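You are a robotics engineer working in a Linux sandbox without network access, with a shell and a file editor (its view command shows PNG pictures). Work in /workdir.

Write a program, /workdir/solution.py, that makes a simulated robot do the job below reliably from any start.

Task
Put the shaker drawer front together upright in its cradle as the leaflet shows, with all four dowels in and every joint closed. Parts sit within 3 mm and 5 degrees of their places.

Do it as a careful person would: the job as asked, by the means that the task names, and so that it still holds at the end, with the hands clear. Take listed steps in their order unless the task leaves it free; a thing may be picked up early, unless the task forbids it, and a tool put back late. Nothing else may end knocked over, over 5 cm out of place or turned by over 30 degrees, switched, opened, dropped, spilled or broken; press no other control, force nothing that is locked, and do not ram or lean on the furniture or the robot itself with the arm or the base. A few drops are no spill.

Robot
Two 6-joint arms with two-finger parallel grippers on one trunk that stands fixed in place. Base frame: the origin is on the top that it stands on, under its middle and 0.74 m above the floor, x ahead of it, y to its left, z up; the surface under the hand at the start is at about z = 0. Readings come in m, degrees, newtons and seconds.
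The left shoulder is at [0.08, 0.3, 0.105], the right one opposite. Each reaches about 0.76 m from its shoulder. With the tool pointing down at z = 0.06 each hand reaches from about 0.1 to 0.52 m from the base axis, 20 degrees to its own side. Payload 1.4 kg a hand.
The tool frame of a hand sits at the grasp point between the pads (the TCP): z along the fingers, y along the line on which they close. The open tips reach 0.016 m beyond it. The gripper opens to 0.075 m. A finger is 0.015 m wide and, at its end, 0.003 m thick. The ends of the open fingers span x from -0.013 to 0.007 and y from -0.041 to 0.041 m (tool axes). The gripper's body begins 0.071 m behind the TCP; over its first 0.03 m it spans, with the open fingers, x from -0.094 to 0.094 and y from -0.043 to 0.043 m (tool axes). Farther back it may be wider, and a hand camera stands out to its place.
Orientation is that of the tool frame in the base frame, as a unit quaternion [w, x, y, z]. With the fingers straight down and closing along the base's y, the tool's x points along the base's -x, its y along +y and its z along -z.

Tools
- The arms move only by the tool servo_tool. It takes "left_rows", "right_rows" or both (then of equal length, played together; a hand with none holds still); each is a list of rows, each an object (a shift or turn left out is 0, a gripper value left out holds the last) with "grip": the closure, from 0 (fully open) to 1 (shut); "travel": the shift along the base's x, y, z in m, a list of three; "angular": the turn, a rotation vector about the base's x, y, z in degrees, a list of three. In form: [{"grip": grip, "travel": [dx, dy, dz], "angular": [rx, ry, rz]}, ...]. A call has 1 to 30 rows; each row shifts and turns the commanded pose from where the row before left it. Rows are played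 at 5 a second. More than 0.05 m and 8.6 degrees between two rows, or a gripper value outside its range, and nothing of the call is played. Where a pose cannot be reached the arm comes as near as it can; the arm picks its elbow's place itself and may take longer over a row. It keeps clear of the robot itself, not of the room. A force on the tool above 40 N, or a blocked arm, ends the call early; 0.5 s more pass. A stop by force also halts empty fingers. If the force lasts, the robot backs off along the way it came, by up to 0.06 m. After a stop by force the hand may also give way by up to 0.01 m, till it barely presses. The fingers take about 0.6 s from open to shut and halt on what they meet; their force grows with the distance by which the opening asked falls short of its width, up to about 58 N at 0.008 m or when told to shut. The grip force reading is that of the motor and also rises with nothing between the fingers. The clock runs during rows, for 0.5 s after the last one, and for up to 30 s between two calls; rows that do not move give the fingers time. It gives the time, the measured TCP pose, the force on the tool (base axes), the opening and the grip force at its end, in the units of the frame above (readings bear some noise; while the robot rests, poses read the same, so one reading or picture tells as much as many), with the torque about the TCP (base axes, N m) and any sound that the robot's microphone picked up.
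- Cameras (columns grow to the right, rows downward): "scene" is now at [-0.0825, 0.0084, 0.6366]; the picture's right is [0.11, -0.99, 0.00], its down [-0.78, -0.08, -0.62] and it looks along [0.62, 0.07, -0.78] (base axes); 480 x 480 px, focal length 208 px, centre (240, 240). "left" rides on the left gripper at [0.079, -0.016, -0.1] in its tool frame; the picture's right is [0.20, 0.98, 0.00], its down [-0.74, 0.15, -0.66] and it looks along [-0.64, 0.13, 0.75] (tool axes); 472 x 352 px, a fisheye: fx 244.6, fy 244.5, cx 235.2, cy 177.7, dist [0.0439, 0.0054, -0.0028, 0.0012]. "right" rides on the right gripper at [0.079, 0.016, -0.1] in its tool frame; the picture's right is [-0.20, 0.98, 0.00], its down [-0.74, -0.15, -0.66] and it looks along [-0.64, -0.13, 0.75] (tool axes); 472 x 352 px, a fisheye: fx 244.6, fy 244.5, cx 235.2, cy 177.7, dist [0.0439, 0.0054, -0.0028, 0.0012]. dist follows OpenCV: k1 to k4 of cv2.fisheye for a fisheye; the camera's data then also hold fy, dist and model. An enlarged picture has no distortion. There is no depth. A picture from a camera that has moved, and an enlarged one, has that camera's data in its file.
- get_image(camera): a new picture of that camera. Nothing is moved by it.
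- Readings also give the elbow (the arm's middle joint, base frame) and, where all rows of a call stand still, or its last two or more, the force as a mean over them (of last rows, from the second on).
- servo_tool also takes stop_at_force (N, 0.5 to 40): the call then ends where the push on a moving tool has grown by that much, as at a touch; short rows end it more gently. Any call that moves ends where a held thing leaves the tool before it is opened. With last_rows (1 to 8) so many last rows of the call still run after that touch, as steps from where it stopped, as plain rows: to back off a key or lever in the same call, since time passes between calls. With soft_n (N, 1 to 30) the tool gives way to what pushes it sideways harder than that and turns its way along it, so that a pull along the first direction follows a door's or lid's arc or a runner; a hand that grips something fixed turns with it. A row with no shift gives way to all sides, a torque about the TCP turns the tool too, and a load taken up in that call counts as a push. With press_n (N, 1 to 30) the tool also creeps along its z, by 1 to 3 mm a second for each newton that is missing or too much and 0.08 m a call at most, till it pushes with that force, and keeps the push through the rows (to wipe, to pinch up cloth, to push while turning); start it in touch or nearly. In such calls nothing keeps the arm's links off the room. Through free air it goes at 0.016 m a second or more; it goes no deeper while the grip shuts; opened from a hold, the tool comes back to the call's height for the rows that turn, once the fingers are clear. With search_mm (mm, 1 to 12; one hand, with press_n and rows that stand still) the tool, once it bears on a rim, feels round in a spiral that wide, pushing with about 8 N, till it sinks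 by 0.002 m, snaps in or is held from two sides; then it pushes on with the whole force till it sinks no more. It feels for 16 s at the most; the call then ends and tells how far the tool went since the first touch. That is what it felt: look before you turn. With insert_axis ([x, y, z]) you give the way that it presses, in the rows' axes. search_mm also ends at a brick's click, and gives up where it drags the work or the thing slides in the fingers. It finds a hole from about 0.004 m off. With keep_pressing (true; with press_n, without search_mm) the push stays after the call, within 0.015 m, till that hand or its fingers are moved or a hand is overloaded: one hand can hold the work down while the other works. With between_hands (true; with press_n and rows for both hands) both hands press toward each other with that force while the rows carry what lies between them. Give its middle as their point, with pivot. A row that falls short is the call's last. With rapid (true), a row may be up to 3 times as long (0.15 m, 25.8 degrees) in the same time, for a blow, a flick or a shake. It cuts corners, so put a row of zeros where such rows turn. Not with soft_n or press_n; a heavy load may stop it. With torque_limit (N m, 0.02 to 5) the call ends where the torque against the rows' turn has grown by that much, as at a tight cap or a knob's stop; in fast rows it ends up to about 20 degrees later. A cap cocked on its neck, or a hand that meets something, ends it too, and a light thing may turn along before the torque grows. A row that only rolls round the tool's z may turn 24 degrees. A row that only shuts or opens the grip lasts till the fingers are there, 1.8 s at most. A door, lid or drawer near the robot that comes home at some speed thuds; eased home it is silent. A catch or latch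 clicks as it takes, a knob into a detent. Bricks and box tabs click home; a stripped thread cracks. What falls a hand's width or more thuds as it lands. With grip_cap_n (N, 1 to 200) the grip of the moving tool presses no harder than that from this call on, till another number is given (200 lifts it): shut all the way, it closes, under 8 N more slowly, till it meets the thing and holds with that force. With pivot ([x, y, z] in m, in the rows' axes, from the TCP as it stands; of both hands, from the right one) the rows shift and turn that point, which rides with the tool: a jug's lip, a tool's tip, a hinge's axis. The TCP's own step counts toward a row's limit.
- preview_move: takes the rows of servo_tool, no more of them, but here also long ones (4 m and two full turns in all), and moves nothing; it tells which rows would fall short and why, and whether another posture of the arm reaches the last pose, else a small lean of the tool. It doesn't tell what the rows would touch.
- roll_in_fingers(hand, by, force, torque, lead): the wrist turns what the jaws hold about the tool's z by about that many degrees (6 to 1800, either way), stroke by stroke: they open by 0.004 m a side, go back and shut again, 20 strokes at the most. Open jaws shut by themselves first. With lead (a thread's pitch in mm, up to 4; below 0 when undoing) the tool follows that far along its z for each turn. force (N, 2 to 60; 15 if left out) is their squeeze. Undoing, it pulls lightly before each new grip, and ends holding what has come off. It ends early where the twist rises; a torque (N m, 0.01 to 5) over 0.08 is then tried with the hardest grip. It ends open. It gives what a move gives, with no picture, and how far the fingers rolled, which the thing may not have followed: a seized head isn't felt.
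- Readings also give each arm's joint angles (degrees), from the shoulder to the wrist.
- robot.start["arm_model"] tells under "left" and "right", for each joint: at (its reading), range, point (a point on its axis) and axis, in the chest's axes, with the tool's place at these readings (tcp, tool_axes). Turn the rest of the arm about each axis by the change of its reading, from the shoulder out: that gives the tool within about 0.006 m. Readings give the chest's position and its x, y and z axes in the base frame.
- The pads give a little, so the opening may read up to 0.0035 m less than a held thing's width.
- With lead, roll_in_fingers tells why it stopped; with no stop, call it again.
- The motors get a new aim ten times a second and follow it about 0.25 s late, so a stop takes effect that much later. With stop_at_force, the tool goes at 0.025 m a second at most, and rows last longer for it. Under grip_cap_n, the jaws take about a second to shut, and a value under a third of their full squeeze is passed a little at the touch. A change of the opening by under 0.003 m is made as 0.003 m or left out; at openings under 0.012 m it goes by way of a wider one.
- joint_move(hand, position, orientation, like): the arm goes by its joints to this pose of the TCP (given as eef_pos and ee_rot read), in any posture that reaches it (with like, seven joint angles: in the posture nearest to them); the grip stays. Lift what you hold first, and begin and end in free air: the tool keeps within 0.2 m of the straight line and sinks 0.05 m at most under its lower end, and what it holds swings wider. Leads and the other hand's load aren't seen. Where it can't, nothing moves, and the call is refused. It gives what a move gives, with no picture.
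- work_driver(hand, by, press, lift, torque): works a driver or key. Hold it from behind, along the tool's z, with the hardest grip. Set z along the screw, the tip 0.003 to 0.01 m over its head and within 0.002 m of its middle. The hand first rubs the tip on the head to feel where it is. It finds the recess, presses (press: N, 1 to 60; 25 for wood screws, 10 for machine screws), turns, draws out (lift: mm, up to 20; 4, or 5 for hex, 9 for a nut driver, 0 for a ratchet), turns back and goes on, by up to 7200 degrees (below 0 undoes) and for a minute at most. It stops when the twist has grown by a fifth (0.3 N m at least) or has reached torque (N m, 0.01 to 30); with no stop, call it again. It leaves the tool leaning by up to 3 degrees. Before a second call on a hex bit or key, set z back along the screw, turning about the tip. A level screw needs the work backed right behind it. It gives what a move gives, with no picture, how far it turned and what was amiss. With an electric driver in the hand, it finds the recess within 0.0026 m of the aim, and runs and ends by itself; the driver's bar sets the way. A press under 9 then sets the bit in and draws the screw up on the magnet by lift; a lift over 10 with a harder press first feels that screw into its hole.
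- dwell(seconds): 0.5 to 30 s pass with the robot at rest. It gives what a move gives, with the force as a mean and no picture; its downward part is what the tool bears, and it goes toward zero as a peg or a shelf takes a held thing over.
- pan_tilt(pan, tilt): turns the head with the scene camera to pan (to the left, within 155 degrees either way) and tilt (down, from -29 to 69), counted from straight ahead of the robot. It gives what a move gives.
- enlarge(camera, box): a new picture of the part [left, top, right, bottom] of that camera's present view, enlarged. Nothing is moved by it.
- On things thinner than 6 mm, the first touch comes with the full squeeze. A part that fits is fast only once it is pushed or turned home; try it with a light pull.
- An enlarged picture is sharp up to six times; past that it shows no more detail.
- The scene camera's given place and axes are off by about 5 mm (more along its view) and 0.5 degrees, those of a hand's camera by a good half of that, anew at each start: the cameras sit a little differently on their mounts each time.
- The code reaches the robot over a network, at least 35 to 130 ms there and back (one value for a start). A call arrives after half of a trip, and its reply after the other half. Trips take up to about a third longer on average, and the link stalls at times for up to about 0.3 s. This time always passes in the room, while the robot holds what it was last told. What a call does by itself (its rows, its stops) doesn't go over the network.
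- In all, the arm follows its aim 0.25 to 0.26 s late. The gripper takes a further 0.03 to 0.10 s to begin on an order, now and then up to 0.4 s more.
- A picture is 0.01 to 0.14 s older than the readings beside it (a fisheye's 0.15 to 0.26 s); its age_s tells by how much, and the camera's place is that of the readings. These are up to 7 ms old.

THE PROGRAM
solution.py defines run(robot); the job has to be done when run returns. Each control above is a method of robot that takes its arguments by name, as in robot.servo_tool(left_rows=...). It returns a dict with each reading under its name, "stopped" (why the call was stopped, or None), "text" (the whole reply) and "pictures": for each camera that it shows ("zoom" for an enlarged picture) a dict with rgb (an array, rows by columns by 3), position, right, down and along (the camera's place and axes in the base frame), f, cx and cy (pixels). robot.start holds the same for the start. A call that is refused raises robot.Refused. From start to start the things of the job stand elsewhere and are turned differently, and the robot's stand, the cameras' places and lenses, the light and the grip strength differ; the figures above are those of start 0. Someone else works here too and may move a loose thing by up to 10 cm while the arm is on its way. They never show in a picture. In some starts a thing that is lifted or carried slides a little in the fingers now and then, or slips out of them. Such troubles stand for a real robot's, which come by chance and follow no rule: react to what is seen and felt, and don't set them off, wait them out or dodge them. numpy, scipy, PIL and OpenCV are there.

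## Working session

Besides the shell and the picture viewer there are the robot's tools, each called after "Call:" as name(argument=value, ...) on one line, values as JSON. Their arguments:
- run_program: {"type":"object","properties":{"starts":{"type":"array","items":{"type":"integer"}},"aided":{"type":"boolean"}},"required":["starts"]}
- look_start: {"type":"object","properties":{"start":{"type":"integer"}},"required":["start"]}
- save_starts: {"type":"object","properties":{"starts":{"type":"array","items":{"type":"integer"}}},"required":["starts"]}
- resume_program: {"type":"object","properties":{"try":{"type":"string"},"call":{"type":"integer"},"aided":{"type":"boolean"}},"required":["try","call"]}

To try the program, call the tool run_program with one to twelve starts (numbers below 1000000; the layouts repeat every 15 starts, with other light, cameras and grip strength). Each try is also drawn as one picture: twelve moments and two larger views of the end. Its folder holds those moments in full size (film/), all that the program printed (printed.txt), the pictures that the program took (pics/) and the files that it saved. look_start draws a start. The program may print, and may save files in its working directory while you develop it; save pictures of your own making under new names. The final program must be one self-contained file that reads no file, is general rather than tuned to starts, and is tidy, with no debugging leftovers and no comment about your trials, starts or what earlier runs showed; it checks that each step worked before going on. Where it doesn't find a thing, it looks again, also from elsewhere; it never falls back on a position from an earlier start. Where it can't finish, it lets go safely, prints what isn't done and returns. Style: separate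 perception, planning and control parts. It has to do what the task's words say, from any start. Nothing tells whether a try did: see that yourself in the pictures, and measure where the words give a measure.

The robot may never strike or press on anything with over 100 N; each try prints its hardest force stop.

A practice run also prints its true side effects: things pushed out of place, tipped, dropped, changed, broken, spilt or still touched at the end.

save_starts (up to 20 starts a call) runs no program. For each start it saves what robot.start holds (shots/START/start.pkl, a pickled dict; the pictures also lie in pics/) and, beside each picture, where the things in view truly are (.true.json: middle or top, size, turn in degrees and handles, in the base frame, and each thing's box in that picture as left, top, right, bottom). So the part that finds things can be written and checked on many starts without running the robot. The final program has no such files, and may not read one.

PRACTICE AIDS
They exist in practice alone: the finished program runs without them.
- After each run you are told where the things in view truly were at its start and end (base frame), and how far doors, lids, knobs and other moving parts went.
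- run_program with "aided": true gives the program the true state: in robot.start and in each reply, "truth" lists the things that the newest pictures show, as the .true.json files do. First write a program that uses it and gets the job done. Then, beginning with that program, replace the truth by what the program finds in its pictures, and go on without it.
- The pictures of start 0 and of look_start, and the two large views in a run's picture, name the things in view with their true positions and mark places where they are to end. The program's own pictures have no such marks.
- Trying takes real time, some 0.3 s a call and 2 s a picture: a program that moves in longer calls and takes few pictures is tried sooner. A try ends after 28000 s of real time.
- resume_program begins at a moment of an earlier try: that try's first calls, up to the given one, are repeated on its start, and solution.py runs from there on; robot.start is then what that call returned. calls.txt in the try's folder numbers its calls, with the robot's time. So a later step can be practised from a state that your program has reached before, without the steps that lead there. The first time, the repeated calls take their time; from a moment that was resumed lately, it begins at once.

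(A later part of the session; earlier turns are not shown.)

```bash
cd /workdir; cut -c1-220 runs/027_start57/printed.txt | head -120
```

```text
drills {'lay': ['bottom rail', 'muntin']}
@2 stock
  moved rail [-9.5 -0.  -6.   0.   0.  -0. ]
  moved rail [-3.3 -0.  -7.2 -0.   0.  -0. ]
  moved rail [ 6.8  0.   8.9  0.   0.  -0. ]
  moved rail [ 5.4 -0.  -8.9 -0.   0.  -0. ]
  [11] fit | lea:0.71/106 cra:0.99/198 rai:0.79/233 rai:0.97/144 sti:0.98/63 pan:0.98/80 dow:0.93/113 sti:0.94/17 mun:0.91/22 sti:0.97/35 pan:0.94/30 pan:0.90/28 dow:0.66/31 dow:0.67/29 dow:0.71/27 dow:0.85/19
search scene ['leaflet', 'cradle', 'rail', 'rail', 'stile holder', 'panel holder', 'dowel holder'] not found []
stock 
Fitting the bottom rail.
== bottom rail right 2.35 [60. -0.  6.] 150 0.019
  [15] fit tool 14.7mm 2.50° ?stile holder:0.35 | lea:0.75/11 cra:0.83/35 rai:0.96/105 sti:0.64/13 fin:0.85/19 fin:0.65/19
  moved rail [17.  -0.   7.6  0.   0.6  0. ]
  [19] fit tool 1.8mm 0.22° ?stile holder:0.35 | cra:0.88/31 rai:0.97/208 sti:0.80/9
  moved rail [-4.3 -0.   7.2 -0.  -0.  -0. ]
  moved rail [-4.3  0.  -7.2 -0.   0.   0. ]
shut 0.0188 [-0.6 -1.8  0.1]
  [27] fit tool 1.6mm 0.18° ?stile holder:0.35 | cra:0.94/35 rai*:0.94/33
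DRILL lay
  moved rail [ 1.2  0.3 -3.5  0.  -2.3 -0.2]
  [30] fit tool 0.0mm 0.00° ?rail:0.46 ?stile holder:0.35 | 
push 2.0 F [ 1.4  0.  -0.8] off [ -6.3   1.2 -15.4]
  [33] ['heard: thud, thud']
Setback: laid down as a drill.
@34 stock
  [43] fit | lea:0.61/92 cra:0.98/124 rai:0.78/106 sti:0.99/74 pan:0.95/37 dow:0.92/51 sti:0.94/47 mun:0.93/57 sti:0.99/78 pan:0.91/21 pan:0.83/28 dow:0.57/13 dow:0.77/12 dow:0.55/10
  moved rail [29.5  0.  -0.  -0.   0.   0. ]
  [44] fit ?rail:0.48 | lea:0.66/92 cra:0.98/124 rai:0.80/144 sti:0.99/66 pan:0.95/36 dow:0.92/51 sti:0.96/45 mun:0.95/57 sti:0.99/78 pan:0.90/20 pan:0.83/28 dow:0.57/13 dow:0.77/12 dow:0.55/10
search scene ['rail'] not found []
stock 
Fitting the bottom rail.
== bottom rail right 2.77 [ 0.  0. -6.] 5 0.019
  [48] fit tool 6.6mm 1.32° ?rail:0.48 | lea:0.74/26 cra:0.95/57 rai:0.79/198 pan:0.92/48 dow:0.88/72 pan:0.57/22 dow:0.81/31 dow:0.60/19 dow:0.67/20 dow:0.63/18
  moved rail [ 5.   0.  12.   0.  -0.4 -0. ]
  moved rail [  5.6  -0.  -11.3   0.    0.    0. ]
  [51] fit tool 0.7mm 0.19° ?rail:0.48 | cra:0.94/16 rai:0.87/208 pan:0.96/23 dow:0.82/56 pan:0.80/9 dow:0.89/18 dow:0.71/20 dow:0.86/20 dow:0.71/20
  moved rail [ 2.5  0.  12.3  0.   1.  -0. ]
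  moved rail [  2.5  -0.  -13.   -0.   -0.7   0. ]
shut 0.0188 [0.9 0.8 0.5]
  [59] fit tool 0.5mm 0.24° ?rail:0.48 | cra:0.91/21 rai*:0.97/39 pan:0.96/22 dow:0.91/64 pan:0.91/10 dow:0.89/17 dow:0.81/20 dow:0.81/20 dow:0.76/20
@59 hand over from right
  [62] fit tool 0.7mm 0.16° ?rail:0.48 | 
  moved rail [ 2.6 -0.1  4.4 -0.1  1.  -0.1]
  [66] fit tool 12.3mm 3.97° tool 4.8mm 1.43° ?rail:0.48 | lea:0.60/71 cra:0.96/134 rai*:0.93/150 pan:0.67/11 pan:0.62/15 fin:0.68/62 fin:0.82/55
  [69] fit tool 0.9mm 0.34° tool 0.6mm 0.12° ?rail:0.48 | lea:0.96/67 cra:0.97/125 rai*:0.90/256 pan:0.60/24 pan:0.75/15
shut 0.0188 [-0.6 -0.2  0. ]
  [80] fit tool 3.0mm 0.77° ?rail:0.48 | lea:0.95/21 rai*:0.86/80 rai:0.55/10 pan:0.91/10 pan:0.68/18 pan:0.74/18
  [85] fit tool 8.5mm 1.69° ?rail:0.48 | lea:0.84/56 cra:0.97/114 rai*:0.94/216 rai:0.55/10 dow:0.90/9
  [92] fit tool 0.4mm 0.28° ?rail:0.48 | lea:0.82/61 cra:0.99/212 rai*:0.99/229 pan:0.98/41 dow:0.98/44 pan:0.61/22 dow:0.80/24 pan:0.84/18
look [ 0.1 -0.1 11.3  0.  -1.2  9.5] h [33.2 31.6] lean [ 0.   0.3 -0.2] F [ 1.5 -1.8 -1.4]
hop 0 0
steer [ 0.5 -0.4  8.3  0.5  0.2  7.7] h [30.3 29.7] lean [0.1 0.1 0.1] F [ 2.6 -1.8 -2.1]
steer [-0.4 -0.5  3.  -0.4  0.7  3. ] h [25. 25.] lean [0.2 0.  0.2] F [ 1.1 -1.  -2.2]
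  [99] fit tool 0.7mm 0.13° ?rail:0.48 | lea:0.89/61 cra:0.98/239 rai*:0.99/247 pan:0.98/42 dow:0.97/34 pan:0.65/25 dow:0.84/24 pan:0.84/18
look [-0.1 -0.6  3.3 -0.1  0.   2.7] h [25.2 24.8] lean [0.2 0.1 0.1] F [ 1.1 -1.  -2.2]
down [ 0.7  0.1 -2.4  0.7  1.3 -1.6] h [19.7 20.4] lean [ 0.5 -0.1  0.2] F [ 0.3  0.  -0.9]
down [-0.1 -1.1 -6.  -0.1 -0.8 -5.7] h [16.  16.3] lean [ 0.3 -0.1  0.1] F [ 1.5 -0.3 -1.3]
@101 entered
push 3 F [ 0.4 -1.8  2. ] off [-0.4 -0.2  1.5]
  [106] fit tool 1.1mm 0.21° | lea:0.92/94 cra:0.95/260 rai*:0.96/319 rai:0.72/24 pan:0.94/50 dow:0.96/24 pan:0.61/56 dow:0.77/21 pan:0.85/12
look [ -0.5  -0.2 -21.2  -0.5  -0.6 -21.7] h [0.8 0.3] lean [ 0.1  0.1 -0.1] F [ 0.4 -1.8  2. ]
  [113] fit tool 1.5mm 0.25° ?panel:0.40 | lea:0.97/110 cra:0.93/329 rai:0.94/417 rai:0.50/11 pan:0.95/63 dow:0.95/21 dow:0.78/22 pan:0.85/12
left [-0.5 -0.3  0.4  0.1  0.1 -0.1]
@113 stock
  moved rail [61.   0.  -4.   0.  -0.7 -0. ]
  [124] fit ?rail:0.43 | lea:0.79/279 cra:0.94/341 rai:0.99/303 sti:0.95/21 pan:0.99/107 dow:0.99/87 sti:0.94/17 mun:0.91/22 sti:0.96/26 pan:0.87/59 pan:0.89/88 dow:0.68/33 dow:0.81/31 dow:0.74/30 dow:0.88/23
  [125] fit ?rail:0.46 | lea:0.79/279 cra:0.94/339 rai:0.99/303 sti:0.95/20 pan:0.99/107 dow:0.99/86 sti:0.94/17 mun:0.91/22 sti:0.96/26 pan:0.85/59 pan:0.91/88 dow:0.68/33 dow:0.75/31 dow:0.74/30 dow:0.88/23
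search scene ['rail'] not found ['rail']
stock  rail[-0.5 -0.4  0.5  0.   0.1 -0.1]
Fitting the first lower dowel.
== first lower dowel left 1.71 [ 0.   0.  15.5] 145 0.0095
  [129] fit tool 6.5mm 1.11° ?rail:0.45 | cra:0.87/14 rai:0.87/14 pan:0.96/51 dow:0.95/115 pan:0.80/9 dow:0.81/41 dow:0.82/37 dow:0.84/30 dow:0.92/23
  [132] fit tool 0.6mm 0.20° ?rail:0.42 | cra:0.96/23 rai:0.94/17 pan:0.84/66 dow:0.98/105 dow:0.87/90 dow:0.93/72 dow:0.88/31
shut 0.008 [-0.2  0.5 -0.4]
  [141] fit tool 1.0mm 0.13° ?rail:0.40 | cra:0.96/23 rai:0.88/16 pan:0.97/32 dow:0.97/31 pan:0.80/9 dow*:0.93/27 dow:0.93/14 dow:0.82/10
  [145] fit tool 3.0mm 0.67° ?rail:0.40 | lea:0.77/81 cra:0.99/194 rai:1.00/245 dow:0.92/12 dow*:0.91/42 sti:0.90/9
  [151] fit tool 0.8mm 0.09° ?rail:0.40 | lea:0.87/98 cra:0.97/258 rai:0.90/165 dow:0.58/11 dow*:0.79/106 sti:0.90/9
look [-0.2  0.1 10.2] h [29.3 29.4] lean [-0.1 -0.2  0.1] F [0.6 0.1 1.7]
hop 0 0
steer [-0.1 -0.9  6.1] h [25.2 25.2] lean [-0.2 -0.2  0.1] F [ 1.3 -0.6  0.1]
steer [0.1 0.2 2.9] h [22. 22.] lean [-0.1 -0.2  0.1] F [0.9 0.3 1.8]
  [156] fit tool 0.5mm 0.09° ?rail:0.40 | lea:0.88/106 cra:0.95/257 rai:0.90/173 dow:0.73/10 dow*:0.83/107 sti:0.90/9
look [-0.3  0.5  3.1] h [22.2 22.2] lean [ 0.  -0.1  0.1] F [0.9 0.3 1.8]
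down [-0.6 -0.4 -5.6] h [13.6 13.6] lean [-0.1 -0.1  0.1] F [ 0.5 -0.3  0.8]
@157 entered
push 13 F [-1.5  1.1 12.6] off [ 0.2  2.6 -0.4]
  [161] fit tool 3.2mm 0.98° ?rail:0.40 | lea:0.68/108 cra:0.94/283 rai:0.91/173 dow*:0.64/24 sti:0.90/9
look [  0.1  -0.  -21. ] h [-1.8 -1.9] lean [ 0.1  0.2 -0.3] F [-1.5  1.1 12.6]
  [168] fit tool 1.4mm 0.43° ?rail:0.40 | lea:0.83/93 cra:0.95/276 rai:0.96/189 dow:0.79/75 sti:0.90/9
left [-0.5  0.2 -1.9 -0.1 -0.4 -0.4]
@168 stock
  moved rail [78.6 -0.  -0.8 -0.   0.   0. ]
  [179] fit ?rail:0.46 | lea:0.76/257 cra:0.95/311 rai:0.99/292 sti:0.95/20 pan:0.98/48 dow:0.98/40 sti:0.89/17 mun:0.91/22 sti:0.96/26 pan:0.95/19 pan:0.79/32 dow:0.79/28 dow:0.77/12 dow:0.64/10
  moved rail [100.   0.  -1.   0.  -0.   0.]
  [180] fit ?rail:0.45 | lea:0.77/257 cra:0.95/309 rai:0.99/290 sti:0.95/19 pan:0.98/47 dow:0.98/40 sti:0.89/17 mun:0.91/22 sti:0.96/26 pan:0.95/19 pan:0.79/32 dow:0.79/28 dow:0.77/12 dow:0.64/10
search scene ['rail'] not found ['rail']
stock  rail[-0.6 -0.2  0.4  0.1 -0.  -0.2] dowel[-0.5  0.2 -1.9 -0.2 -0.4 -0.5]
Fitting the second lower dowel.
== second lower dowel right 1.13 [ 0.   0.  15.5] 165 0.0095
  [184] fit tool 3.2mm 0.67° ?leaflet:0.47 | cra:0.93/39 rai:0.82/10 rai:0.53/50 pan:0.97/77 dow:0.99/135 pan:0.95/41 dow:0.78/40 dow:0.88/40 dow:0.84/36
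  [187] fit tool 0.7mm 0.12° ?leaflet:0.47 | lea:0.45/10 cra:0.93/28 rai:0.53/39 pan:0.99/77 dow:0.99/142 pan:0.82/21 dow:0.60/19 dow:0.60/74 dow:0.86/13
shut 0.0078 [-1.  -0.5  0.6]
  [194] fit tool 1.1mm 0.35° ?leaflet:0.47 ?rail:0.48 | lea:0.45/10 cra:0.90/30 pan:0.96/24 dow:0.99/79 pan:0.82/10 dow:0.60/19 dow*:0.79/23 dow:0.86/20
  [198] fit tool 3.1mm 0.53° | lea:0.80/97 cra:0.88/151 rai:0.99/204 rai:0.57/22 pan:0.98/52 dow:0.97/30 pan:0.92/25 pan:0.52/32 dow:0.81/15 dow*:0.96/22
  [204] fit tool 0.6mm 0.12° ?rail:0.40 ?panel:0.46 | lea:0.87/91 cra:0.88/145 rai:0.98/191 pan:0.98/47 dow:0.96/27 pan:0.82/37 dow*:0.93/85
look [-0.5 -0.   6.5] h [25.8 25.8] lean [-0.2 -0.1  0.1] F [1.8 1.6 0.9]
hop 0 0
steer [-0.   0.   3.3] h [22.7 22.7] lean [-0.2 -0.1  0. ] F [2.  1.6 1.6]
  [208] fit tool 0.5mm 0.10° ?rail:0.27 | lea:0.82/90 cra:0.93/137 rai:0.98/186 pan:0.98/47 dow:0.96/27 pan:0.86/36 pan:0.53/14 dow*:0.85/84
look [-0.6  0.   3.5] h [22.9 22.9] lean [-0.  -0.   0.1] F [2.  1.6 1.6]
down [-1.1  0.7 -4.3] h [15. 15.] lean [0.5 0.2 0.1] F [2.5 2.  0.6]
@209 entered
push 13 F [ 1.5  0.5 13.8] off [ 1.6  0.8 10. ]
  moved dowel [-0.  -0.5  1.1  2.3  0.1  0. ]
  [213] fit tool 4.5mm 0.58° ?rail:0.27 | lea:0.86/73 cra:0.83/156 rai:0.97/160 pan:0.98/43 dow:0.96/24 pan:0.78/31 dow*:0.77/43
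look [  0.1   1.  -12.6] h [6.9 6.8] lean [ 2.6  0.4 -0.2] F [ 1.5  0.5 13.8]
push 19 F [-1.9 -0.7 16.1] off [ 0.9 -0.5 -0.4]
  [217] fit tool 1.6mm 0.24° ?rail:0.27 | lea:0.75/52 cra:0.84/170 rai:0.97/151 pan:0.98/41 dow:0.96/25 pan:0.82/32 dow*:0.74/30
look [  0.1   0.8 -21.6] h [-2.1 -2.1] lean [ 0.3 -0.  -0.2] F [-1.9 -0.7 16.1]
  [223] fit tool 3.2mm 0.41° ?rail:0.32 ?panel:0.40 | lea:0.87/110 cra:0.83/176 rai:0.98/189 pan:0.98/43 dow:0.97/31 pan:0.92/38 dow:0.76/16 dow:0.85/64
```

```bash
cd /workdir; cat dev/calls.py; PYTHONPATH=dev:$PYTHONPATH python dev/calls.py 027_start57 24 36; ls runs/027_start57 runs/027_start57/film
```

```text
import sys,pickle,numpy as np
np.set_printoptions(precision=1,suppress=True,linewidth=220)
log,_=pickle.load(open(f'runs/{sys.argv[1]}/log.pkl','rb')); a,b=int(sys.argv[2]),int(sys.argv[3])
for n,name,kw,r in log:
    if a<=n<=b and name=='servo_tool':
        h=list(kw)[0][:-5]; rows=kw[h+'_rows']
        print(n,h,len(rows),'tr',np.sum([x['travel'] for x in rows],0)*1000,'rot',np.sum([x['angular'] for x in rows],0),'pos',np.array(r[h+'_eef_pos'])*1000,'q',np.array(r[h+'_joint angles']),'F',np.array(r[h+'_force']),'w',r[h+'_grip_width'],r['stopped'] or '')
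24 right 5 tr [0. 0. 0.] rot [0. 0. 0.] pos [143.9 188.9  41.5] q [80.1 34.3  0.  81.1 35.2 87.5 -7.5] F [-0.6 -1.8  0.1] w 0.0188 
25 right 10 tr [-0.1 -0.7 30. ] rot [ 0. -0.  0.] pos [143.2 179.7  56.4] q [80.  34.3  0.  76.7 42.6 87.4 -7.6] F [-0.4 -2.3 -3.5] w 0.0188 
26 right 8 tr [ 0.3  7.9 15.7] rot [ 3.  -0.5 -0.1] pos [144.3 186.2  69.6] q [80.1 33.2  0.  76.2 41.7 87.9 -7.3] F [ 0.  -0.1 -2.9] w 0.0188 
28 right 30 tr [ 370.2 -550.3  380.1] rot [  78.1    4.7 -115.7] pos [ 521.1 -356.3  439.1] q [-20.1  -3.7   0.   89.5   2.6  66.2  73.1] F [ 6.7 -3.2  5.2] w 0.0186 
29 right 17 tr [ 181.6  -89.9 -372.7] rot [-2.7 36.5 -4.3] pos [ 687.8 -441.2   71.2] q [-19.9  50.5   0.   65.   10.4  74.3  58.1] F [-3.3  1.  -1.1] w 0.0186 
31 right 17 tr [ 10.5  -3.  -27.8] rot [-1.5 -4.2  0.4] pos [ 698.  -444.6   42.7] q [-19.9  53.6   0.   69.   -0.9  74.   57.9] F [ 1.6 -1.9 -1.2] w 0.0186 
32 right 8 tr [ -7.    1.  -24.6] rot [ 0.6  3.4 -0.2] pos [ 692.1 -443.    22.6] q [-19.9  54.6   0.   70.1  -0.6  74.2  57.7] F [ 1.4  0.  -0.8] w 0.0186 
33 right 4 tr [0. 0. 0.] rot [0. 0. 0.] pos [ 700.6 -446.5   35.4] q [-19.9  54.7   0.   69.2  -2.8  74.4  57.7] F [-0.6  0.7 -0.6] w 0.0348 
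34 right 13 tr [-1.7  0.6 50. ] rot [0. 0. 0.] pos [ 698.7 -445.5   83. ] q [-19.9  50.6   0.   65.2   5.4  74.4  57.7] F [ 0.  -0.4 -1.8] w 0.0348 
35 right 23 tr [-347.   138.3  420.4] rot [-67.6 -40.5  11.6] pos [ 353.1 -306.6  513. ] q [ -0.9 -34.9   0.   94.2  16.8  90.1  -2. ] F [ 1.4 -1.7  1.8] w 0.0348 
runs/027_start57:
calls.txt
film
film.png
fits
log.pkl
looks
pics
printed.txt
solution.py
state_1027.pkl
state_1056.pkl
state_1086.pkl
state_1117.pkl
state_113.pkl
state_1148.pkl
state_1177.pkl
state_1206.pkl
state_1236.pkl
state_1267.pkl
state_168.pkl
state_2.pkl
state_223.pkl
state_280.pkl
state_336.pkl
state_34.pkl
state_371.pkl
state_462.pkl
state_587.pkl
state_608.pkl
state_725.pkl
state_781.pkl
state_861.pkl
state_895.pkl
state_911.pkl
state_940.pkl
state_968.pkl
state_997.pkl

runs/027_start57/film:
00_0s.png
01_92s.png
02_186s.png
03_366s.png
04_653s.png
05_888s.png
06_1246s.png
07_1626s.png
08_1866s.png
09_2028s.png
10_2190s.png
11_2345s.png
```

```bash
cd /workdir; grep -n -E "Setback|STOP|heard|RESULT|look around|search |DRILL|not home" runs/027_start57/printed.txt | cut -c1-200 | tail -60
```

```text
8:search scene ['leaflet', 'cradle', 'rail', 'rail', 'stile holder', 'panel holder', 'dowel holder'] not found []
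19:DRILL lay
23:  [33] ['heard: thud, thud']
24:Setback: laid down as a drill.
29:search scene ['rail'] not found []
68:search scene ['rail'] not found ['rail']
96:search scene ['rail'] not found ['rail']
126:search scene ['rail'] not found ['rail']
157:search scene ['rail'] not found ['rail']
186:search scene ['rail'] not found ['rail']
194:DRILL lay
198:Setback: laid down as a drill.
207:search scene ['rail', 'muntin'] not found ['rail']
253:search scene ['rail'] not found ['rail']
321:search scene ['rail'] not found ['rail']
329:Setback: the panel does not show where it was.
335:search scene ['rail'] not found ['rail']
397:search scene ['rail'] not found ['rail']
429:search scene ['rail'] not found ['rail']
473:search scene ['rail'] not found ['rail']
475:The second upper dowel is not home yet.
491:search scene ['rail'] not found ['rail']
498:Setback: the rail does not show where it was.
503:search scene ['rail'] not found ['rail']
514:Setback: the fingers did not close on the rail.
519:search scene ['rail'] not found ['rail']
531:Setback: the fingers did not close on the rail.
537:search scene ['rail'] not found ['rail']
549:Setback: the fingers did not close on the rail.
554:search scene ['rail'] not found ['rail']
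566:Setback: the fingers did not close on the rail.
571:search scene ['rail'] not found ['rail']
583:Setback: the fingers did not close on the rail.
589:search scene ['rail'] not found ['rail']
600:Setback: the fingers did not close on the rail.
605:search scene ['rail'] not found ['rail']
616:Setback: the fingers did not close on the rail.
621:search scene ['rail'] not found ['rail']
632:Setback: the fingers did not close on the rail.
637:search scene ['rail'] not found ['rail']
649:Setback: the fingers did not close on the rail.
654:search scene ['rail'] not found ['rail']
665:Setback: the fingers did not close on the rail.
670:search scene ['rail'] not found ['rail']
682:Setback: the fingers did not close on the rail.
688:search scene ['rail'] not found ['rail']
700:Setback: the fingers did not close on the rail.
701:RESULT ['the top rail is not in'] setbacks 14 mendings [0, 0, 0, 0, 0, 0, 0, 0, 0, 1, 0] tries [[1], [1], [1], [1], [1], [1], [1, 1], [1, 1], [1], [1], [0]]
```

```bash
cd /workdir; for s in 56 58 59 60 67; do echo == $s; grep -E "Setback|STOP|heard|RESULT|look around|DRILL|not home|hand over" runs/027_start$s/printed.txt | cut -c1-260; done
```

```text
== 56
DRILL lay
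Setback: laid down as a drill.
The bottom rail is not home yet.
DRILL lay
Setback: laid down as a drill.
@318 hand over from left
@337 hand over from right
Setback: the stile is another way round than it seemed.
@359 hand over from right
Setback: the stile is another way round than it seemed.
@382 hand over from right
@461 hand over from left
The muntin is not home yet.
  [1041] STOP stopped in row 20 (right hand): the arm was blocked; the commanded pose is now the measured one
  [1049] STOP stopped in row 7 (right hand): the arm was blocked (hand on something outside); the commanded pose is now the measured one
The first upper dowel is not home yet.
@1117 hand over from left
Setback: the dowel does not show where it was.
@1135 hand over from left
The top rail is not home yet.
The top rail is not home yet.
The top rail is not home yet.
The top rail is not home yet.
RESULT [] setbacks 3 mendings [1, 0, 0, 0, 0, 1, 0, 0, 1, 0, 4] tries [[1], [1], [1], [1], [1], [1], [1, 6], [1, 1], [1], [1], [1]]
== 58
The muntin is not home yet.
@527 hand over from right
DRILL lay
Setback: laid down as a drill.
@757 hand over from left
DRILL lay
Setback: laid down as a drill.
The top rail is not home yet.
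RESULT [] setbacks 0 mendings [0, 0, 0, 0, 0, 1, 0, 0, 0, 0, 1] tries [[1], [1], [1], [1], [1], [1], [1, 1], [1, 1], [1], [1], [1]]
== 59
look around ['rail']
DRILL shift rail [-76.4 -46.8]
Setback: the rail is another way round than it seemed.
DRILL shift dowel holder [-36.7  35.7]
Setback: the dowel holder does not show where it was.
  [144] STOP stopped in row 20 (right hand): the arm was blocked; the commanded pose is now the measured one
  [148] STOP stopped in row 20 (right hand): the arm was blocked; the commanded pose is now the measured one
  [152] STOP stopped in row 20 (right hand): the arm was blocked; the commanded pose is now the measured one
The first lower dowel is not home yet.
DRILL shift stile holder [98.3  3.6]
Setback: the stile holder does not show where it was.
DRILL shift panel holder [ 60.  -26.4]
Setback: the panel holder does not show where it was.
The muntin is not home yet.
@683 hand over from right
The first upper dowel is not home yet.
The second upper dowel is not home yet.
DRILL shift rail [43.5 32.9]
RESULT [] setbacks 4 mendings [0, 1, 0, 0, 0, 1, 0, 0, 1, 1, 0] tries [[1], [1], [1], [1], [1], [1], [1, 1], [1, 1], [1], [1], [1]]
== 60
DRILL shift dowel holder [15.9 49.9]
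Setback: the dowel does not show where it was.
look around ['dowel']
DRILL shift stile holder [62.1 32.4]
Setback: the stile holder does not show where it was.
Setback: the muntin does not show where it was.
DRILL shift panel holder [76.8 -0.3]
Setback: the panel holder does not show where it was.
Setback: the panel does not show where it was.
DRILL shift dowel holder [33.8 31.4]
Setback: the dowel does not show where it was.
look around ['dowel']
The second upper dowel is not home yet.
The second upper dowel is not home yet.
DRILL shift rail [-41.5  77.3]
Setback: the rail does not show where it was.
RESULT [] setbacks 7 mendings [0, 0, 0, 0, 0, 0, 0, 0, 0, 2, 0] tries [[1], [1], [1], [2], [1], [1], [1, 1], [1, 1], [1], [1], [1]]
== 67
@414 hand over from right
@545 hand over from right
The second upper dowel is not home yet.
@825 hand over from right
RESULT [] setbacks 0 mendings [0, 0, 0, 0, 0, 0, 0, 0, 0, 1, 0] tries [[1], [1], [2], [1], [1], [1], [1, 1], [1, 1], [1], [1], [1]]
```

```bash
cd /workdir; f=runs/027_start56/printed.txt; a=$(grep -n "Fitting the first panel" $f | head -1 | cut -d: -f1); b=$(grep -n "Fitting the second panel" $f | head -1 | cut -d: -f1); sed -n "${a},${b}p" $f | grep -v " fit " | cut -c1-200
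```

```text
Fitting the first panel.
slide [-17.3   7.2   0.1   0.    0.  -15.3]
  moved panel [ 0.4  0.9  0.1  0.7 -1.4 -2.1]
shut 0.0051 [ 1.4  0.4 -0.2]
slid [-14.3   2.7   0.1  -0.1   0.2 -15. ]
== first panel right 2.05 [14. -0. 30.] 130 0.0058
  moved leaflet [ 2.7  2.  -1.3  0.   0.2 -0.4]
shut 0.0051 [ 0.  -1.3  1. ]
  moved panel [-2.3 -0.1 -2.2  0.  -0.8  0.1]
  moved leaflet [-4.  -2.   0.2  0.  -0.1  0.1]
look [ 0.2 -1.3 19.6] h [134.9 119.5] lean [0.2 7.6 0. ] F [2.9 1.8 1.9]
hop 0 0
steer [-0.5  0.  15.5] h [131.3 115.5] lean [0.3 7.8 0.1] F [ 1.1  0.1 -0.4]
steer [-0.6 -0.1 10.4] h [125.8 110.4] lean [0.1 7.7 0.1] F [3.  2.4 1.8]
steer [ 0.3 -0.5  7.7] h [123.4 107.7] lean [0.2 7.7 0.1] F [3.1 1.5 0.3]
steer [-0.6  0.6  7.1] h [123.1 107.1] lean [ 0.4  7.9 -0.3] F [-1.8 -1.8 -2.9]
look [-1.2  0.4  7.1] h [123.6 107.1] lean [ 0.5  8.1 -0.1] F [-1.8 -1.8 -2.9]
steer [ 0.4 -0.4  2.9] h [118.  102.9] lean [-0.1  7.5 -0. ] F [-2.9 -1.  -2. ]
look [ 0.2 -1.1  2.9] h [118.  102.9] lean [-0.1  7.5  0. ] F [-2.9 -1.  -2. ]
steer [ 1.  -0.3  4.1] h [118.9 104.1] lean [-0.1  7.3 -0. ] F [-1.3 -0.3 -1.4]
look [ 0.2 -0.8  3.8] h [118.7 103.8] lean [-0.1  7.4  0.1] F [-1.3 -0.3 -1.4]
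down [-4.2  1.2  0.1] h [117.7 100.2] lean [0.6 8.7 0.4] F [3.9 1.8 3.9]
  moved muntin [-2.3 -0.5  3.9 -0.1 -1.  -0. ]
look [-0.6  1.5 -3. ] h [118.  100.7] lean [0.7 8.6 0.4] F [3.9 1.8 3.9]
hop 1 0
steer [-1.9 -0.7 29.7] h [124.9  99.2] lean [ 0.7 12.8  0.5] F [1.  1.4 4.1]
steer [-0.8 -0.6 26.7] h [122.4  99. ] lean [ 0.5 11.6  0.3] F [-2.3 -2.8  0.8]
steer [-2.1  1.  21.2] h [117.7  98.8] lean [ 0.7  9.3 -0.1] F [-2.6 -2.3  1.8]
steer [-1.9  0.1 17.4] h [114.3  98.5] lean [0.2 7.8 0.3] F [-0.7 -0.3  4.6]
steer [-2.7  0.2 13.3] h [110.8  98.4] lean [0.5 6.1 0.5] F [-1.4 -1.8  4.6]
steer [ 1.2 -0.3 -1.1] h [97.2 90.4] lean [ 0.1  3.3 -0.1] F [-2.5 -2.5 -1.6]
  moved muntin [ 3.3  0.2 -3.3  0.3  0.4  0.1]
look [ 1.6  1.8 -0.2] h [97.7 90.5] lean [-0.   3.6 -0.5] F [-2.5 -2.5 -1.6]
steer [ 0.3 -1.2  1.1] h [98.9 90.6] lean [-0.4  4.1 -0.1] F [2.7 1.4 1.2]
look [-0.3 -1.4 -0.4] h [97.2 88.7] lean [-0.6  4.2  0. ] F [2.7 1.4 1.2]
steer [0.4 0.2 4. ] h [101.6  92.7] lean [-0.3  4.4 -0.1] F [-0.2 -0.7 -0.8]
look [-0.1 -3.2  5.1] h [102.8  93.6] lean [-0.2  4.6  0.4] F [-0.2 -0.7 -0.8]
look [-0.2 -3.3  5.5] h [103.3  93.7] lean [-0.   4.7  0.5] F [-0.2 -0.7 -0.8]
hop 1 1
steer [-0.9 -1.6  6.3] h [104.1  94. ] lean [-0.   5.   0.4] F [-1.3 -1.8 -2.6]
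steer [ 0.5 -0.4  4.4] h [102.3  94. ] lean [-0.3  4.1  0.1] F [-2.7 -1.8 -3.2]
look [0.3 0.1 4.9] h [102.7  94.1] lean [0.  4.3 0. ] F [-2.7 -1.8 -3.2]
down [-2.3  2.6  1.2] h [99.8 97.4] lean [ 0.4  1.2 -0.3] F [2.3 1.2 2.9]
look [-0.5  3.2  0.5] h [99.1 97. ] lean [ 0.4  1.1 -0.4] F [2.3 1.2 2.9]
hop 1 2
up [0.4 4.3 2.4] h [100.3  91.7] lean [ 0.   4.3 -0.8] F [1.8 2.  1.2]
up [-0.2  3.7 10.3] h [107.3  92.3] lean [ 0.1  7.4 -0.6] F [2.8 2.9 1.4]
steer [-0.   0.7 12.8] h [109.7  94.3] lean [ 0.1  7.6 -0.2] F [-8.4 -6.2 -6.5]
steer [-0.4  0.3 12.3] h [109.6  96.6] lean [0.3 6.4 0. ] F [-1.1 -0.9 -1.8]
steer [-0.3 -0.4  2. ] h [99.9 91.4] lean [ 0.1  4.2 -0.1] F [2.1 0.8 0.5]
look [-0.3 -0.9  2.1] h [100.   91.6] lean [0.3 4.2 0.2] F [2.1 0.8 0.5]
steer [0.7 0.9 0.9] h [98.8 91. ] lean [ 0.6  3.9 -0.3] F [3.2 3.2 1.7]
look [0.4 1.2 1. ] h [98.9 91. ] lean [ 0.6  3.9 -0.4] F [3.2 3.2 1.7]
steer [ 0.1 -1.1  1. ] h [98.7 89.6] lean [-0.2  4.5  0.2] F [2.2 1.9 3.1]
look [-0.7 -3.1  1.2] h [99.  89.7] lean [-0.2  4.6  0.5] F [2.2 1.9 3.1]
look [-0.7 -3.1  1.2] h [99.  89.7] lean [-0.2  4.6  0.5] F [2.2 1.9 3.1]
hop 1 3
up [-0.1 -1.9  1.8] h [98.9 84.3] lean [-0.7  7.2  0.1] F [2.6 2.6 1.3]
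up [ 1.6 -1.7  6.9] h [102.9  81.7] lean [-0.6 10.5  0.2] F [ 1.7  1.4 -1. ]
up [ 1.2 -1.5 10.1] h [105.6  81.4] lean [-0.6 12.   0.1] F [2.8 2.2 0.1]
steer [ 0.8  0.3 16.1] h [112.8  96.2] lean [-0.3  8.3 -0.2] F [-2.4 -1.7 -2.1]
steer [ 0.3 -0.   8.6] h [106.1  94.3] lean [0.1 5.8 0.2] F [-1.5 -1.6 -2. ]
steer [0.2 0.4 3.4] h [101.4  93.4] lean [0.1 3.9 0.1] F [-2.5 -1.7 -3.2]
look [1.2 0.4 3.8] h [101.8  94.1] lean [ 0.3  3.8 -0. ] F [-2.5 -1.7 -3.2]
steer [-0.1  0.7  3.7] h [101.7  93.9] lean [ 0.1  3.9 -0.1] F [-0.4 -1.1 -2.8]
look [-0.4 -0.1  3.2] h [101.2  93.5] lean [0.1 3.8 0. ] F [-0.4 -1.1 -2.8]
steer [-0.5  0.7  0.9] h [98.9 90.9] lean [0.1 3.9 0.2] F [-1.1 -1.2 -2.1]
look [-1.2 -0.7  0.4] h [98.4 90.6] lean [0.1 3.9 0.4] F [-1.1 -1.2 -2.1]
down [-1.7 -0.4  2.7] h [101.   95.4] lean [0.2 2.8 0.4] F [-2.4 -3.  -3.3]
look [-0.5  1.7  3. ] h [101.3  95.9] lean [ 0.3  2.7 -0.1] F [-2.4 -3.  -3.3]
hop 1 4
up [-0.9  0.4 12.5] h [109.6  96. ] lean [0.1 6.8 0. ] F [1.7 1.8 0.7]
steer [-0.9  0.4 12. ] h [108.8  92.4] lean [-0.1  8.1 -0.1] F [1.9 1.6 1.7]
steer [-0.1  0.  15.6] h [112.5  97.6] lean [0.1 7.4 0.1] F [-1.6 -1.8 -1.7]
steer [-0.2  0.5  5.3] h [103.   92.8] lean [0.3 5.  0.1] F [-2.1 -1.8 -3.2]
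steer [-0.4  0.   2.7] h [100.5  91.7] lean [ 0.2  4.4 -0.2] F [-2.1 -2.2 -2.8]
look [-0.1 -0.6  3. ] h [100.8  92.3] lean [0.3 4.2 0.1] F [-2.1 -2.2 -2.8]
steer [-0.8  0.3  2.5] h [100.4  92. ] lean [0.3 4.2 0.1] F [-0.8 -1.2 -1. ]
look [-0.7 -0.1  2. ] h [99.9 91.7] lean [0.3 4.1 0.2] F [-0.8 -1.2 -1. ]
steer [ 0.2 -0.6  2.8] h [100.7  92.3] lean [-0.2  4.1 -0.2] F [-2.5 -1.8 -2.7]
look [-0.6 -1.9  3.3] h [101.2  92.8] lean [-0.2  4.2  0. ] F [-2.5 -1.8 -2.7]
look [-0.6 -2.   3.3] h [101.2  92.8] lean [-0.2  4.2  0.1] F [-2.5 -1.8 -2.7]
hop 1 5
up [-0.  -1.8  4.8] h [101.9  87.8] lean [-0.8  7.   0.3] F [2.1 2.7 0.6]
up [-0.1 -1.2 12.8] h [108.8  88. ] lean [-0.9 10.3  0.1] F [1.  1.6 0.2]
steer [ 0.7  0.1 20.2] h [116.6  97.9] lean [ 0.2  9.3 -0. ] F [-1.6 -2.2 -1.4]
steer [-0.3 -0.1  9.3] h [106.5  92.7] lean [-0.   6.8  0.1] F [-3.1 -1.8 -3. ]
steer [ 0.3 -0.7  4.8] h [102.5  92.2] lean [0.2 5.1 0. ] F [-0.9 -2.7 -2.3]
steer [-0.  -0.5  2.5] h [100.4  91.9] lean [-0.2  4.2  0.2] F [-1.4 -0.9 -1.1]
look [ 0.7 -0.1  2.3] h [100.1  92. ] lean [-0.   4.  -0.1] F [-1.4 -0.9 -1.1]
steer [-0.3  0.3 -0.1] h [97.8 90. ] lean [-0.   3.9 -0. ] F [2.8 1.1 0.5]
look [-0.1 -0.  -0.5] h [97.4 89.7] lean [-0.   3.8  0. ] F [2.8 1.1 0.5]
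steer [-0.5  0.7  5.3] h [103.1  94.7] lean [ 0.   4.1 -0.3] F [0.4 0.7 0.5]
look [-0.7 -0.1  5.5] h [103.3  95. ] lean [-0.   4.1 -0.1] F [0.4 0.7 0.5]
down [-1.2  0.8 -3.4] h [95.3 95.1] lean [ 0.1  0.1 -0.3] F [-2.2 -2.6 -2.5]
down [-1.3  0.4 -4.6] h [94.2 94.7] lean [ 0.1 -0.2 -0.3] F [1.2 1.  0.2]
look [-0.3  0.5 -5.5] h [93.4 94.3] lean [ 0.2 -0.4 -0.3] F [1.2 1.  0.2]
@821 entered
lowest 0.0
look [ 1.6 -0.3 53.8] h [61.6 64.5] lean [-0.4 -1.4 -0. ] F [2.7 2.9 0.3]
look [ 2.4 -0.  24.5] h [32.4 34.9] lean [-0.1 -1.2 -0.2] F [2.9 1.9 1.4]
look [ 2.3  0.3 -5.7] h [2.6 4.3] lean [ 0.1 -0.9 -0.3] F [2.5 3.1 1.1]
push 3 F [-0.6 -0.5  2.1] off [-0.4 -0.4 -0.6]
look [ 1.6  0.4 -9.5] h [-0.4 -0.4] lean [-0.  -0.  -0.2] F [-0.6 -0.5  2.1]
left [ 0.6  0.5 -1.  -0.4  0.2 -0.1]
@843 stock
stock stile[-0.1  0.6 -0.   0.   0.  -0.2] untin[ 2.4 -0.1 -0.5 -0.   0.2  0.2] panel[ 0.6  0.5 -0.8 -0.4  0.1 -0.2]
The muntin is not home yet.
shut 0.0181 [ 2.5 -1.4  1. ]
@865 entered
push 3 F [-0.4 -1.6  3. ] off [-0.4 -1.8 -0.4]
  moved muntin [ 0.8  0.6  1.1  0.4 -0.5 -0.2]
  moved panel [ 1.2 -0.8 -0.7  0.1 -0.4 -0. ]
look [ 3.5 -0.2 -7.8] h [-0.   0.5] lean [ 0.4 -0.9 -0.4] F [-0.4 -1.6  3. ]
look [ 3.2 -0.2 -7.9] h [-0.1  0.4] lean [ 0.3 -0.8 -0.3] F [-2.1  1.3  0.1]
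look [-0.5  0.2 -5.6] h [2.6 2.5] lean [-0.1  0.1  0.3] F [ 0.4 -0.5  0.6]
left [-1.2 -0.1  0.2  0.1 -0.   0.4]
@885 stock
stock stile[-0.   0.5 -0.2  0.1  0.  -0.2] untin[-1.4 -0.1  0.1  0.1 -0.   0.5] panel[ 0.4 -0.5 -0.4 -0.7 -0.3 -0.4]
Fitting the second panel.
```

```bash
cd /workdir; f=runs/027_start56/printed.txt; a=$(grep -n "Fitting the first upper dowel" $f | head -1 | cut -d: -f1); sed -n "${a},\$p" $f | grep -v " fit " | cut -c1-200
```

```text
Fitting the first upper dowel.
== first upper dowel right 3.41 [ 0.   0.  15.5] 125 0.0095
shut 0.0079 [-1.4  0.   1. ]
look [-0.8 -2.1 16.6] h [35.3 35.3] lean [-0.4 -0.2 -0. ] F [ 0.5  1.8 -0.7]
hop 0 0
steer [ 0.2  0.4 12.9] h [31.6 31.6] lean [-0.5 -0.2 -0.1] F [2.7 4.1 2.2]
steer [-0.1 -0.2  8.6] h [27.3 27.3] lean [-0.5 -0.1 -0.1] F [1.7 4.1 1.7]
steer [-0.2  0.3  4.7] h [23.4 23.4] lean [-0.5 -0.   0.2] F [1.1 3.7 1.8]
steer [0.4 0.1 3.3] h [22. 22.] lean [-0.5 -0.   0.2] F [1.9 4.1 1.9]
look [0.4 0.1 2.9] h [21.5 21.6] lean [-0.6 -0.3  0.2] F [1.9 4.1 1.9]
down [ 0.2  0.2 -1.8] h [16.9 16.9] lean [-0.5 -0.   0.2] F [ 0.   1.2 -0.2]
down [-0.4  0.5 -2. ] h [16.7 16.7] lean [-0.3  0.2  0.2] F [2.2 3.8 1.3]
look [-0.7  0.7 -2.5] h [16.3 16.3] lean [-0.2  0.3  0.2] F [2.2 3.8 1.3]
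@1040 entered
  [1041] STOP stopped in row 20 (right hand): the arm was blocked; the commanded pose is now the measured one
push 13 F [-0.2  0.2  0.3] off [ 0.4  4.6 11.8]
  moved stile [-0.3 -0.2  4.2  0.1 -1.1 -0.2]
  moved panel [-3.1 -0.3 -1.3 -0.   0.5 -0. ]
look [ -2.8   1.1 -11.9] h [12.  11.8] lean [1.  1.8 0.1] F [-0.2  0.2  0.3]
push 19 F [-0.8  0.4 13.4] off [-0.5  1.   2. ]
  moved stile [ 0.8 -0.1 -5.3 -0.2  0.6  0. ]
look [ -1.2   0.3 -17.3] h [1.5 1.5] lean [-0.5 -0.  -0.1] F [-0.8  0.4 13.4]
  [1049] STOP stopped in row 7 (right hand): the arm was blocked (hand on something outside); the commanded pose is now the measured one
push 26 F [-1.1 -0.3 -1. ] off [1.5 3.  5.6]
  moved stile [-1.  -0.4  5.6 -0.1 -0.8 -0.3]
look [ -3.    1.1 -18. ] h [6.9 6.7] lean [0.1 1.2 0.2] F [-1.1 -0.3 -1. ]
  moved dowel [-0.2 -0.4  5.6  0.4 -0.1 -0.1]
  moved stile [ 1.3 -0.5 -4.8  0.3  0.7  0.2]
  moved dowel [-0.1  0.  -5.  -0.1  0.  -0. ]
left [-0.2 -0.9  2.9 -0.5 -0.4  0.1]
@1059 stock
stock panel[-4.4  0.  -1.5 -0.8 -0.3 -0.3] panel[ 1.  -0.7 -0.  -0.5 -0.  -0.2] dowel[ 0.  -0.8  2.9 -0.6 -0.3  0.2]
The first upper dowel is not home yet.
press ('left', 20, array([ 3. ,  0. , 10.6]))
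shut 0.0 [ 0.5 -0.1 -0.2]
  moved leaflet [-5.7 -1.6 -5.7 -0.   0.7 -1.3]
  moved leaflet [ 2.4  7.6  3.3 -0.   1.  -1.7]
push 3.0 F [ 1.2 -0.3  4.5] off [-0.7  0.1  1.6]
push 32 F [-1.  -0.2 28.1] off [-3.7  1.5 -2. ]
  moved dowel [-0.4 -0.2 -4.3  0.5 -0.6 -0.6]
pressed [-0.5 -0.6 -2.  -0.1 -1.3 -0.3] [-2.1 -1.9]
@1090 stock
  moved leaflet [ 3.8 -7.7  2.9  0.  -1.8  3.2]
stock panel[-0.2  0.1 -1.3 -0.8 -0.3 -0.2] panel[ 1.1 -0.7 -0.1 -0.6 -0.1 -0.2] dowel[-0.6 -0.7 -1.9  0.2 -1.4 -0.3]
Fitting the second upper dowel.
== second upper dowel left 7.12 [ 0.   7.  15.5] 90 0.0095
shut 0.0079 [0.2 1.1 2.4]
@1117 hand over from left
Setback: the dowel does not show where it was.
@1123 stock
stock panel[-0.2  0.1 -1.2 -0.8 -0.3 -0.2] panel[ 1.  -0.7 -0.2 -0.7 -0.1 -0.2] dowel[-0.6 -0.6 -1.9  0.4 -1.4 -0.3]
Fitting the second upper dowel.
@1135 hand over from left
  moved dowel [-0.  -1.1 -0.4  1.1 -0.1 -0.1]
shut 0.0079 [ 0.4 -1.4 -0.7]
look [ 0.1  0.9 17.1] h [35.8 35.8] lean [ 0.1 -0.1 -0.1] F [1.5 0.1 1.8]
hop 0 0
steer [-0.5  0.8 13.5] h [32.1 32.1] lean [ 0.2 -0.  -0. ] F [1.9 0.5 1.6]
steer [-0.2 -0.   9.5] h [28.1 28.1] lean [ 0.2 -0.  -0. ] F [1.5 0.  1. ]
steer [-0.1  0.7  5.4] h [24.1 24.1] lean [ 0.2 -0.  -0. ] F [2.5 1.4 1.3]
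steer [-0.1  0.1  3.1] h [21.8 21.8] lean [ 0.2 -0.1 -0. ] F [2.8 1.2 2.2]
look [0.4 0.4 3. ] h [21.7 21.7] lean [ 0.3 -0.1 -0.1] F [2.8 1.2 2.2]
down [ 0.8  0.6 -4.7] h [14. 14.] lean [ 0.1 -0.1 -0. ] F [2.6 1.6 1.6]
@1175 entered
push 13 F [ 1.   0.7 13.1] off [1.3 0.1 0.1]
look [  0.2  -0.4 -17.7] h [1. 1.] lean [-0.6 -0.  -0.3] F [ 1.   0.7 13.1]
push 19 F [-1.5 -0.1 17.7] off [-0.5  0.2  0.3]
look [  0.2  -0.4 -18. ] h [0.8 0.8] lean [-0.7 -0.  -0.3] F [-1.5 -0.1 17.7]
  moved dowel [-0.5 -0.1 -4.3  0.3 -0.   0.7]
left [-0.6 -0.6 -2.  -0.2  0.3  0.7]
@1189 stock
stock panel[-0.9 -1.  -0.1 -0.8  0.1 -0.5] dowel[-0.4 -0.8 -1.6  0.7 -1.4 -0.2] dowel[-0.6 -0.6 -2.  -0.2  0.3  0.7]
Fitting the top rail.
== top rail left 2.19 [ 0. -0. -6.] 30 0.019
  moved rail [-11.2   0.  -12.7   0.    0.7   0. ]
  moved rail [-0.3 -0.  12.2  0.  -0.9 -0. ]
  moved rail [ -2.7   0.  -12.4  -0.    0.5   0. ]
shut 0.0188 [ 1.4 -2.7  0.1]
look [0.6 0.6 8.  0.6 0.9 6.4] h [25.1 23.6] lean [-0.7 -0.3 -0.1] F [ 2.2 -0.6  0.2]
hop 0 0
steer [-0.1  0.1  3.2 -0.1 -0.3  4.9] h [20.4 22.1] lean [0.  0.3 0.1] F [-0.2  0.8 -3. ]
look [ 0.2 -0.2  3.8  0.2 -0.9  4.5] h [21.  21.7] lean [-0.   0.1  0.1] F [-0.2  0.8 -3. ]
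steer [ 0.  -0.1  3.8  0.   0.2  4.9] h [20.9 22.1] lean [ 0.   0.2 -0.1] F [-0.4  0.1 -2.1]
look [ 0.5  0.1  3.9  0.5 -0.1  5. ] h [21.1 22.2] lean [0.1 0.2 0. ] F [-0.4  0.1 -2.1]
down [ 0.5 -0.6 -6.3  0.5 -0.6 -5.9] h [10.9 11.2] lean [-0.1  0.1  0. ] F [ 2.2 -1.3 -0.5]
@1241 entered
push 3 F [2.3 0.4 2.6] off [-0.6 -0.4  3.8]
look [ -0.1  -0.2 -16.   -0.1  -0.1 -11.4] h [1.2 5.7] lean [ 0.4  0.8 -0. ] F [2.3 0.4 2.6]
rock
look [  0.8  -0.1 -16.    0.8   0.  -11.5] h [1.2 5.6] lean [ 0.4  0.8 -0. ] F [-1.1  1.   0.1]
push 7 F [-1.   0.8  2.1] off [-0.1 -0.4  3.3]
look [  0.8  -0.1 -15.9   0.8  -0.  -11.6] h [1.3 5.6] lean [ 0.4  0.8 -0. ] F [-1.   0.8  2.1]
rock
look [  0.8   0.5 -16.1   0.7  -0.8 -11.8] h [1.1 5.3] lean [0.5 0.8 0.2] F [-1.1  0.4  4.6]
  moved rail [-1.1 -0.3  0.8 -0.2 -0.  -0.1]
left [-0.3  0.3 -3.2 -0.1  0.7  0. ]
press ('right', 30, array([ 3. ,  0. , 10.6]))
shut 0.0 [ 0.1 -0.2 -2.2]
push 3.0 F [-2.  -1.1  0.6] off [-0.7  0.3  1.4]
push 28 F [-2.2  0.3 25.6] off [-5.4  1.  -2.5]
  moved rail [ 0.2  0.3  3.5  0.2 -0.6  0. ]
press ('left', 30, array([ 3. ,  0. , 10.6]))
shut 0.0 [-0.9  0.6 -1.5]
push 3.0 F [ 0.8 -0.6  2.9] off [ 1.3 -0.4  2.6]
push 28 F [-0.6 -0.6 23.5] off [ 1.5  0.3 -0.2]
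pressed [-0.5  0.7 -0.   0.5  0.2  0. ] [-0.5  0.5]
@1313 stock
stock dowel[-0.4 -0.8 -1.6  0.7 -1.4 -0.2] dowel[-0.6 -0.6 -2.  -0.3  0.2  0.6]  rail[-0.3  0.8 -0.9  0.6  0.4 -0. ]
The top rail is not home yet.
press ('right', 30, array([ 3. ,  0. , 10.6]))
shut 0.0 [ 0.3 -0.3  0.6]
push 3.0 F [-1.1  0.   2.2] off [-1.1 -0.4  0.6]
push 28 F [-2.3 -1.4 24.8] off [-7.5  1.  -3.1]
  moved rail [ 0.1  0.   1.1  0.  -0.4  0. ]
press ('left', 30, array([ 3. ,  0. , 10.6]))
shut 0.0 [-0.2 -0.2  0.5]
  moved rail [-0.7 -0.   2.6 -0.   0.5 -0. ]
push 3.0 F [ 1.5 -1.6  4.9] off [1.3 0.4 3.2]
push 28 F [-1.3 -0.9 24.8] off [1.5 1.6 1.8]
pressed [-0.6  0.6 -0.3  0.6  0.3 -0.1] [-0.5  1.1]
@1370 stock
stock dowel[-0.4 -0.8 -1.6  0.7 -1.4 -0.2] dowel[-0.6 -0.6 -2.  -0.3  0.2  0.6]  rail[-0.3  0.8 -1.   0.6  0.3 -0.1]
The top rail is not home yet.
press ('right', 30, array([ 3. ,  0. , 10.6]))
shut 0.0 [-0.1  0.   0.8]
push 3.0 F [0.2 1.1 3.6] off [-0.2 -0.2  0.8]
push 30 F [-2.4 -0.7 26.7] off [-4.2  2.  -2.8]
  moved rail [ 0.1 -0.1  1.7  0.  -0.5  0.1]
press ('left', 30, array([ 3. ,  0. , 10.6]))
shut 0.0 [ 1.4 -0.6  1.2]
push 3.0 F [1.2 0.2 6.1] off [ 1.2 -0.2  2.7]
push 30 F [ 2.   0.3 27. ] off [2.  1.1 0.1]
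pressed [-0.2  0.7  0.1  0.6  0.1 -0.1] [-0.4  0.2]
@1424 stock
stock dowel[-0.4 -0.8 -1.6  0.7 -1.4 -0.2] dowel[-0.6 -0.6 -2.  -0.3  0.2  0.6]  rail[ 0.   0.8 -0.7  0.6  0.3 -0.1]
The top rail is not home yet.
shut 0.0188 [ 2.4 -1.9  2.1]
@1446 entered
push 3 F [-0.4  0.2  1.8] off [ 0.9 -0.5  0.8]
look [  0.9  -0.2 -16.6   0.8   0.8 -15.7] h [0.6 1.5] lean [ 1.   0.2 -0.2] F [-0.4  0.2  1.8]
push 7 F [-1.1 -0.9  5.8] off [ 0.9 -0.5  0.9]
look [  0.7  -0.1 -16.5   0.7   1.1 -15.9] h [0.7 1.3] lean [ 0.5  0.1 -0.2] F [-1.1 -0.9  5.8]
left [-0.1  0.5 -1.   0.5  0.1 -0.3]
@1463 stock
stock dowel[-0.4 -0.8 -1.6  0.7 -1.4 -0.2] dowel[-0.6 -0.6 -2.  -0.3  0.2  0.6]  rail[-0.1  0.6 -1.1  0.5  0.1 -0.3]
The top rail is not home yet.
press ('right', 35, array([ 3. ,  0. , 10.6]))
shut 0.0 [ 0.1 -0.1  1. ]
push 3.0 F [1.4 1.  5.9] off [-0.2 -0.5  1.8]
push 34 F [-1.7 -0.2 28.1] off [-2.8  2.8 -1.7]
press ('left', 35, array([ 3. ,  0. , 10.6]))
shut 0.0 [ 0.8 -1.3  0.8]
push 3.0 F [ 0.6 -0.2  3.6] off [-0.1  0.2  1.6]
push 34 F [-1.1 -0.1 25.6] off [-0.7  1.6 -0.7]
pressed [-0.1  0.6 -1.   0.6  0.1 -0.3] [0.6 1.4]
@1519 stock
stock dowel[-0.4 -0.8 -1.6  0.7 -1.4 -0.2] dowel[-0.6 -0.6 -2.  -0.3  0.2  0.6]  rail[ 0.   0.7 -1.1  0.6  0.2 -0.3]
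RESULT [] setbacks 3 mendings [1, 0, 0, 0, 0, 1, 0, 0, 1, 0, 4] tries [[1], [1], [1], [1], [1], [1], [1, 6], [1, 1], [1], [1], [1]]
@1529 end
5619 s real
```

```bash
cd /workdir; tail -3 runs/027_start56/calls.txt | cut -c1-300; ls runs/027_start56/film; python -c "
from PIL import Image; print(Image.open('runs/027_start56/film.png').size)"; ls runs/027_start56/fits | tail -5
```

```text
1527 2674.1 s enlarge
1528 2674.8 s enlarge
1529 2674.9 s enlarge
00_0s.png
01_79s.png
02_197s.png
03_461s.png
04_711s.png
05_944s.png
06_1266s.png
07_1718s.png
08_1935s.png
09_2281s.png
10_2506s.png
11_2675s.png
(1280, 1000)
1501.jpg
1505.jpg
1510.jpg
1519.jpg
1529.jpg
```

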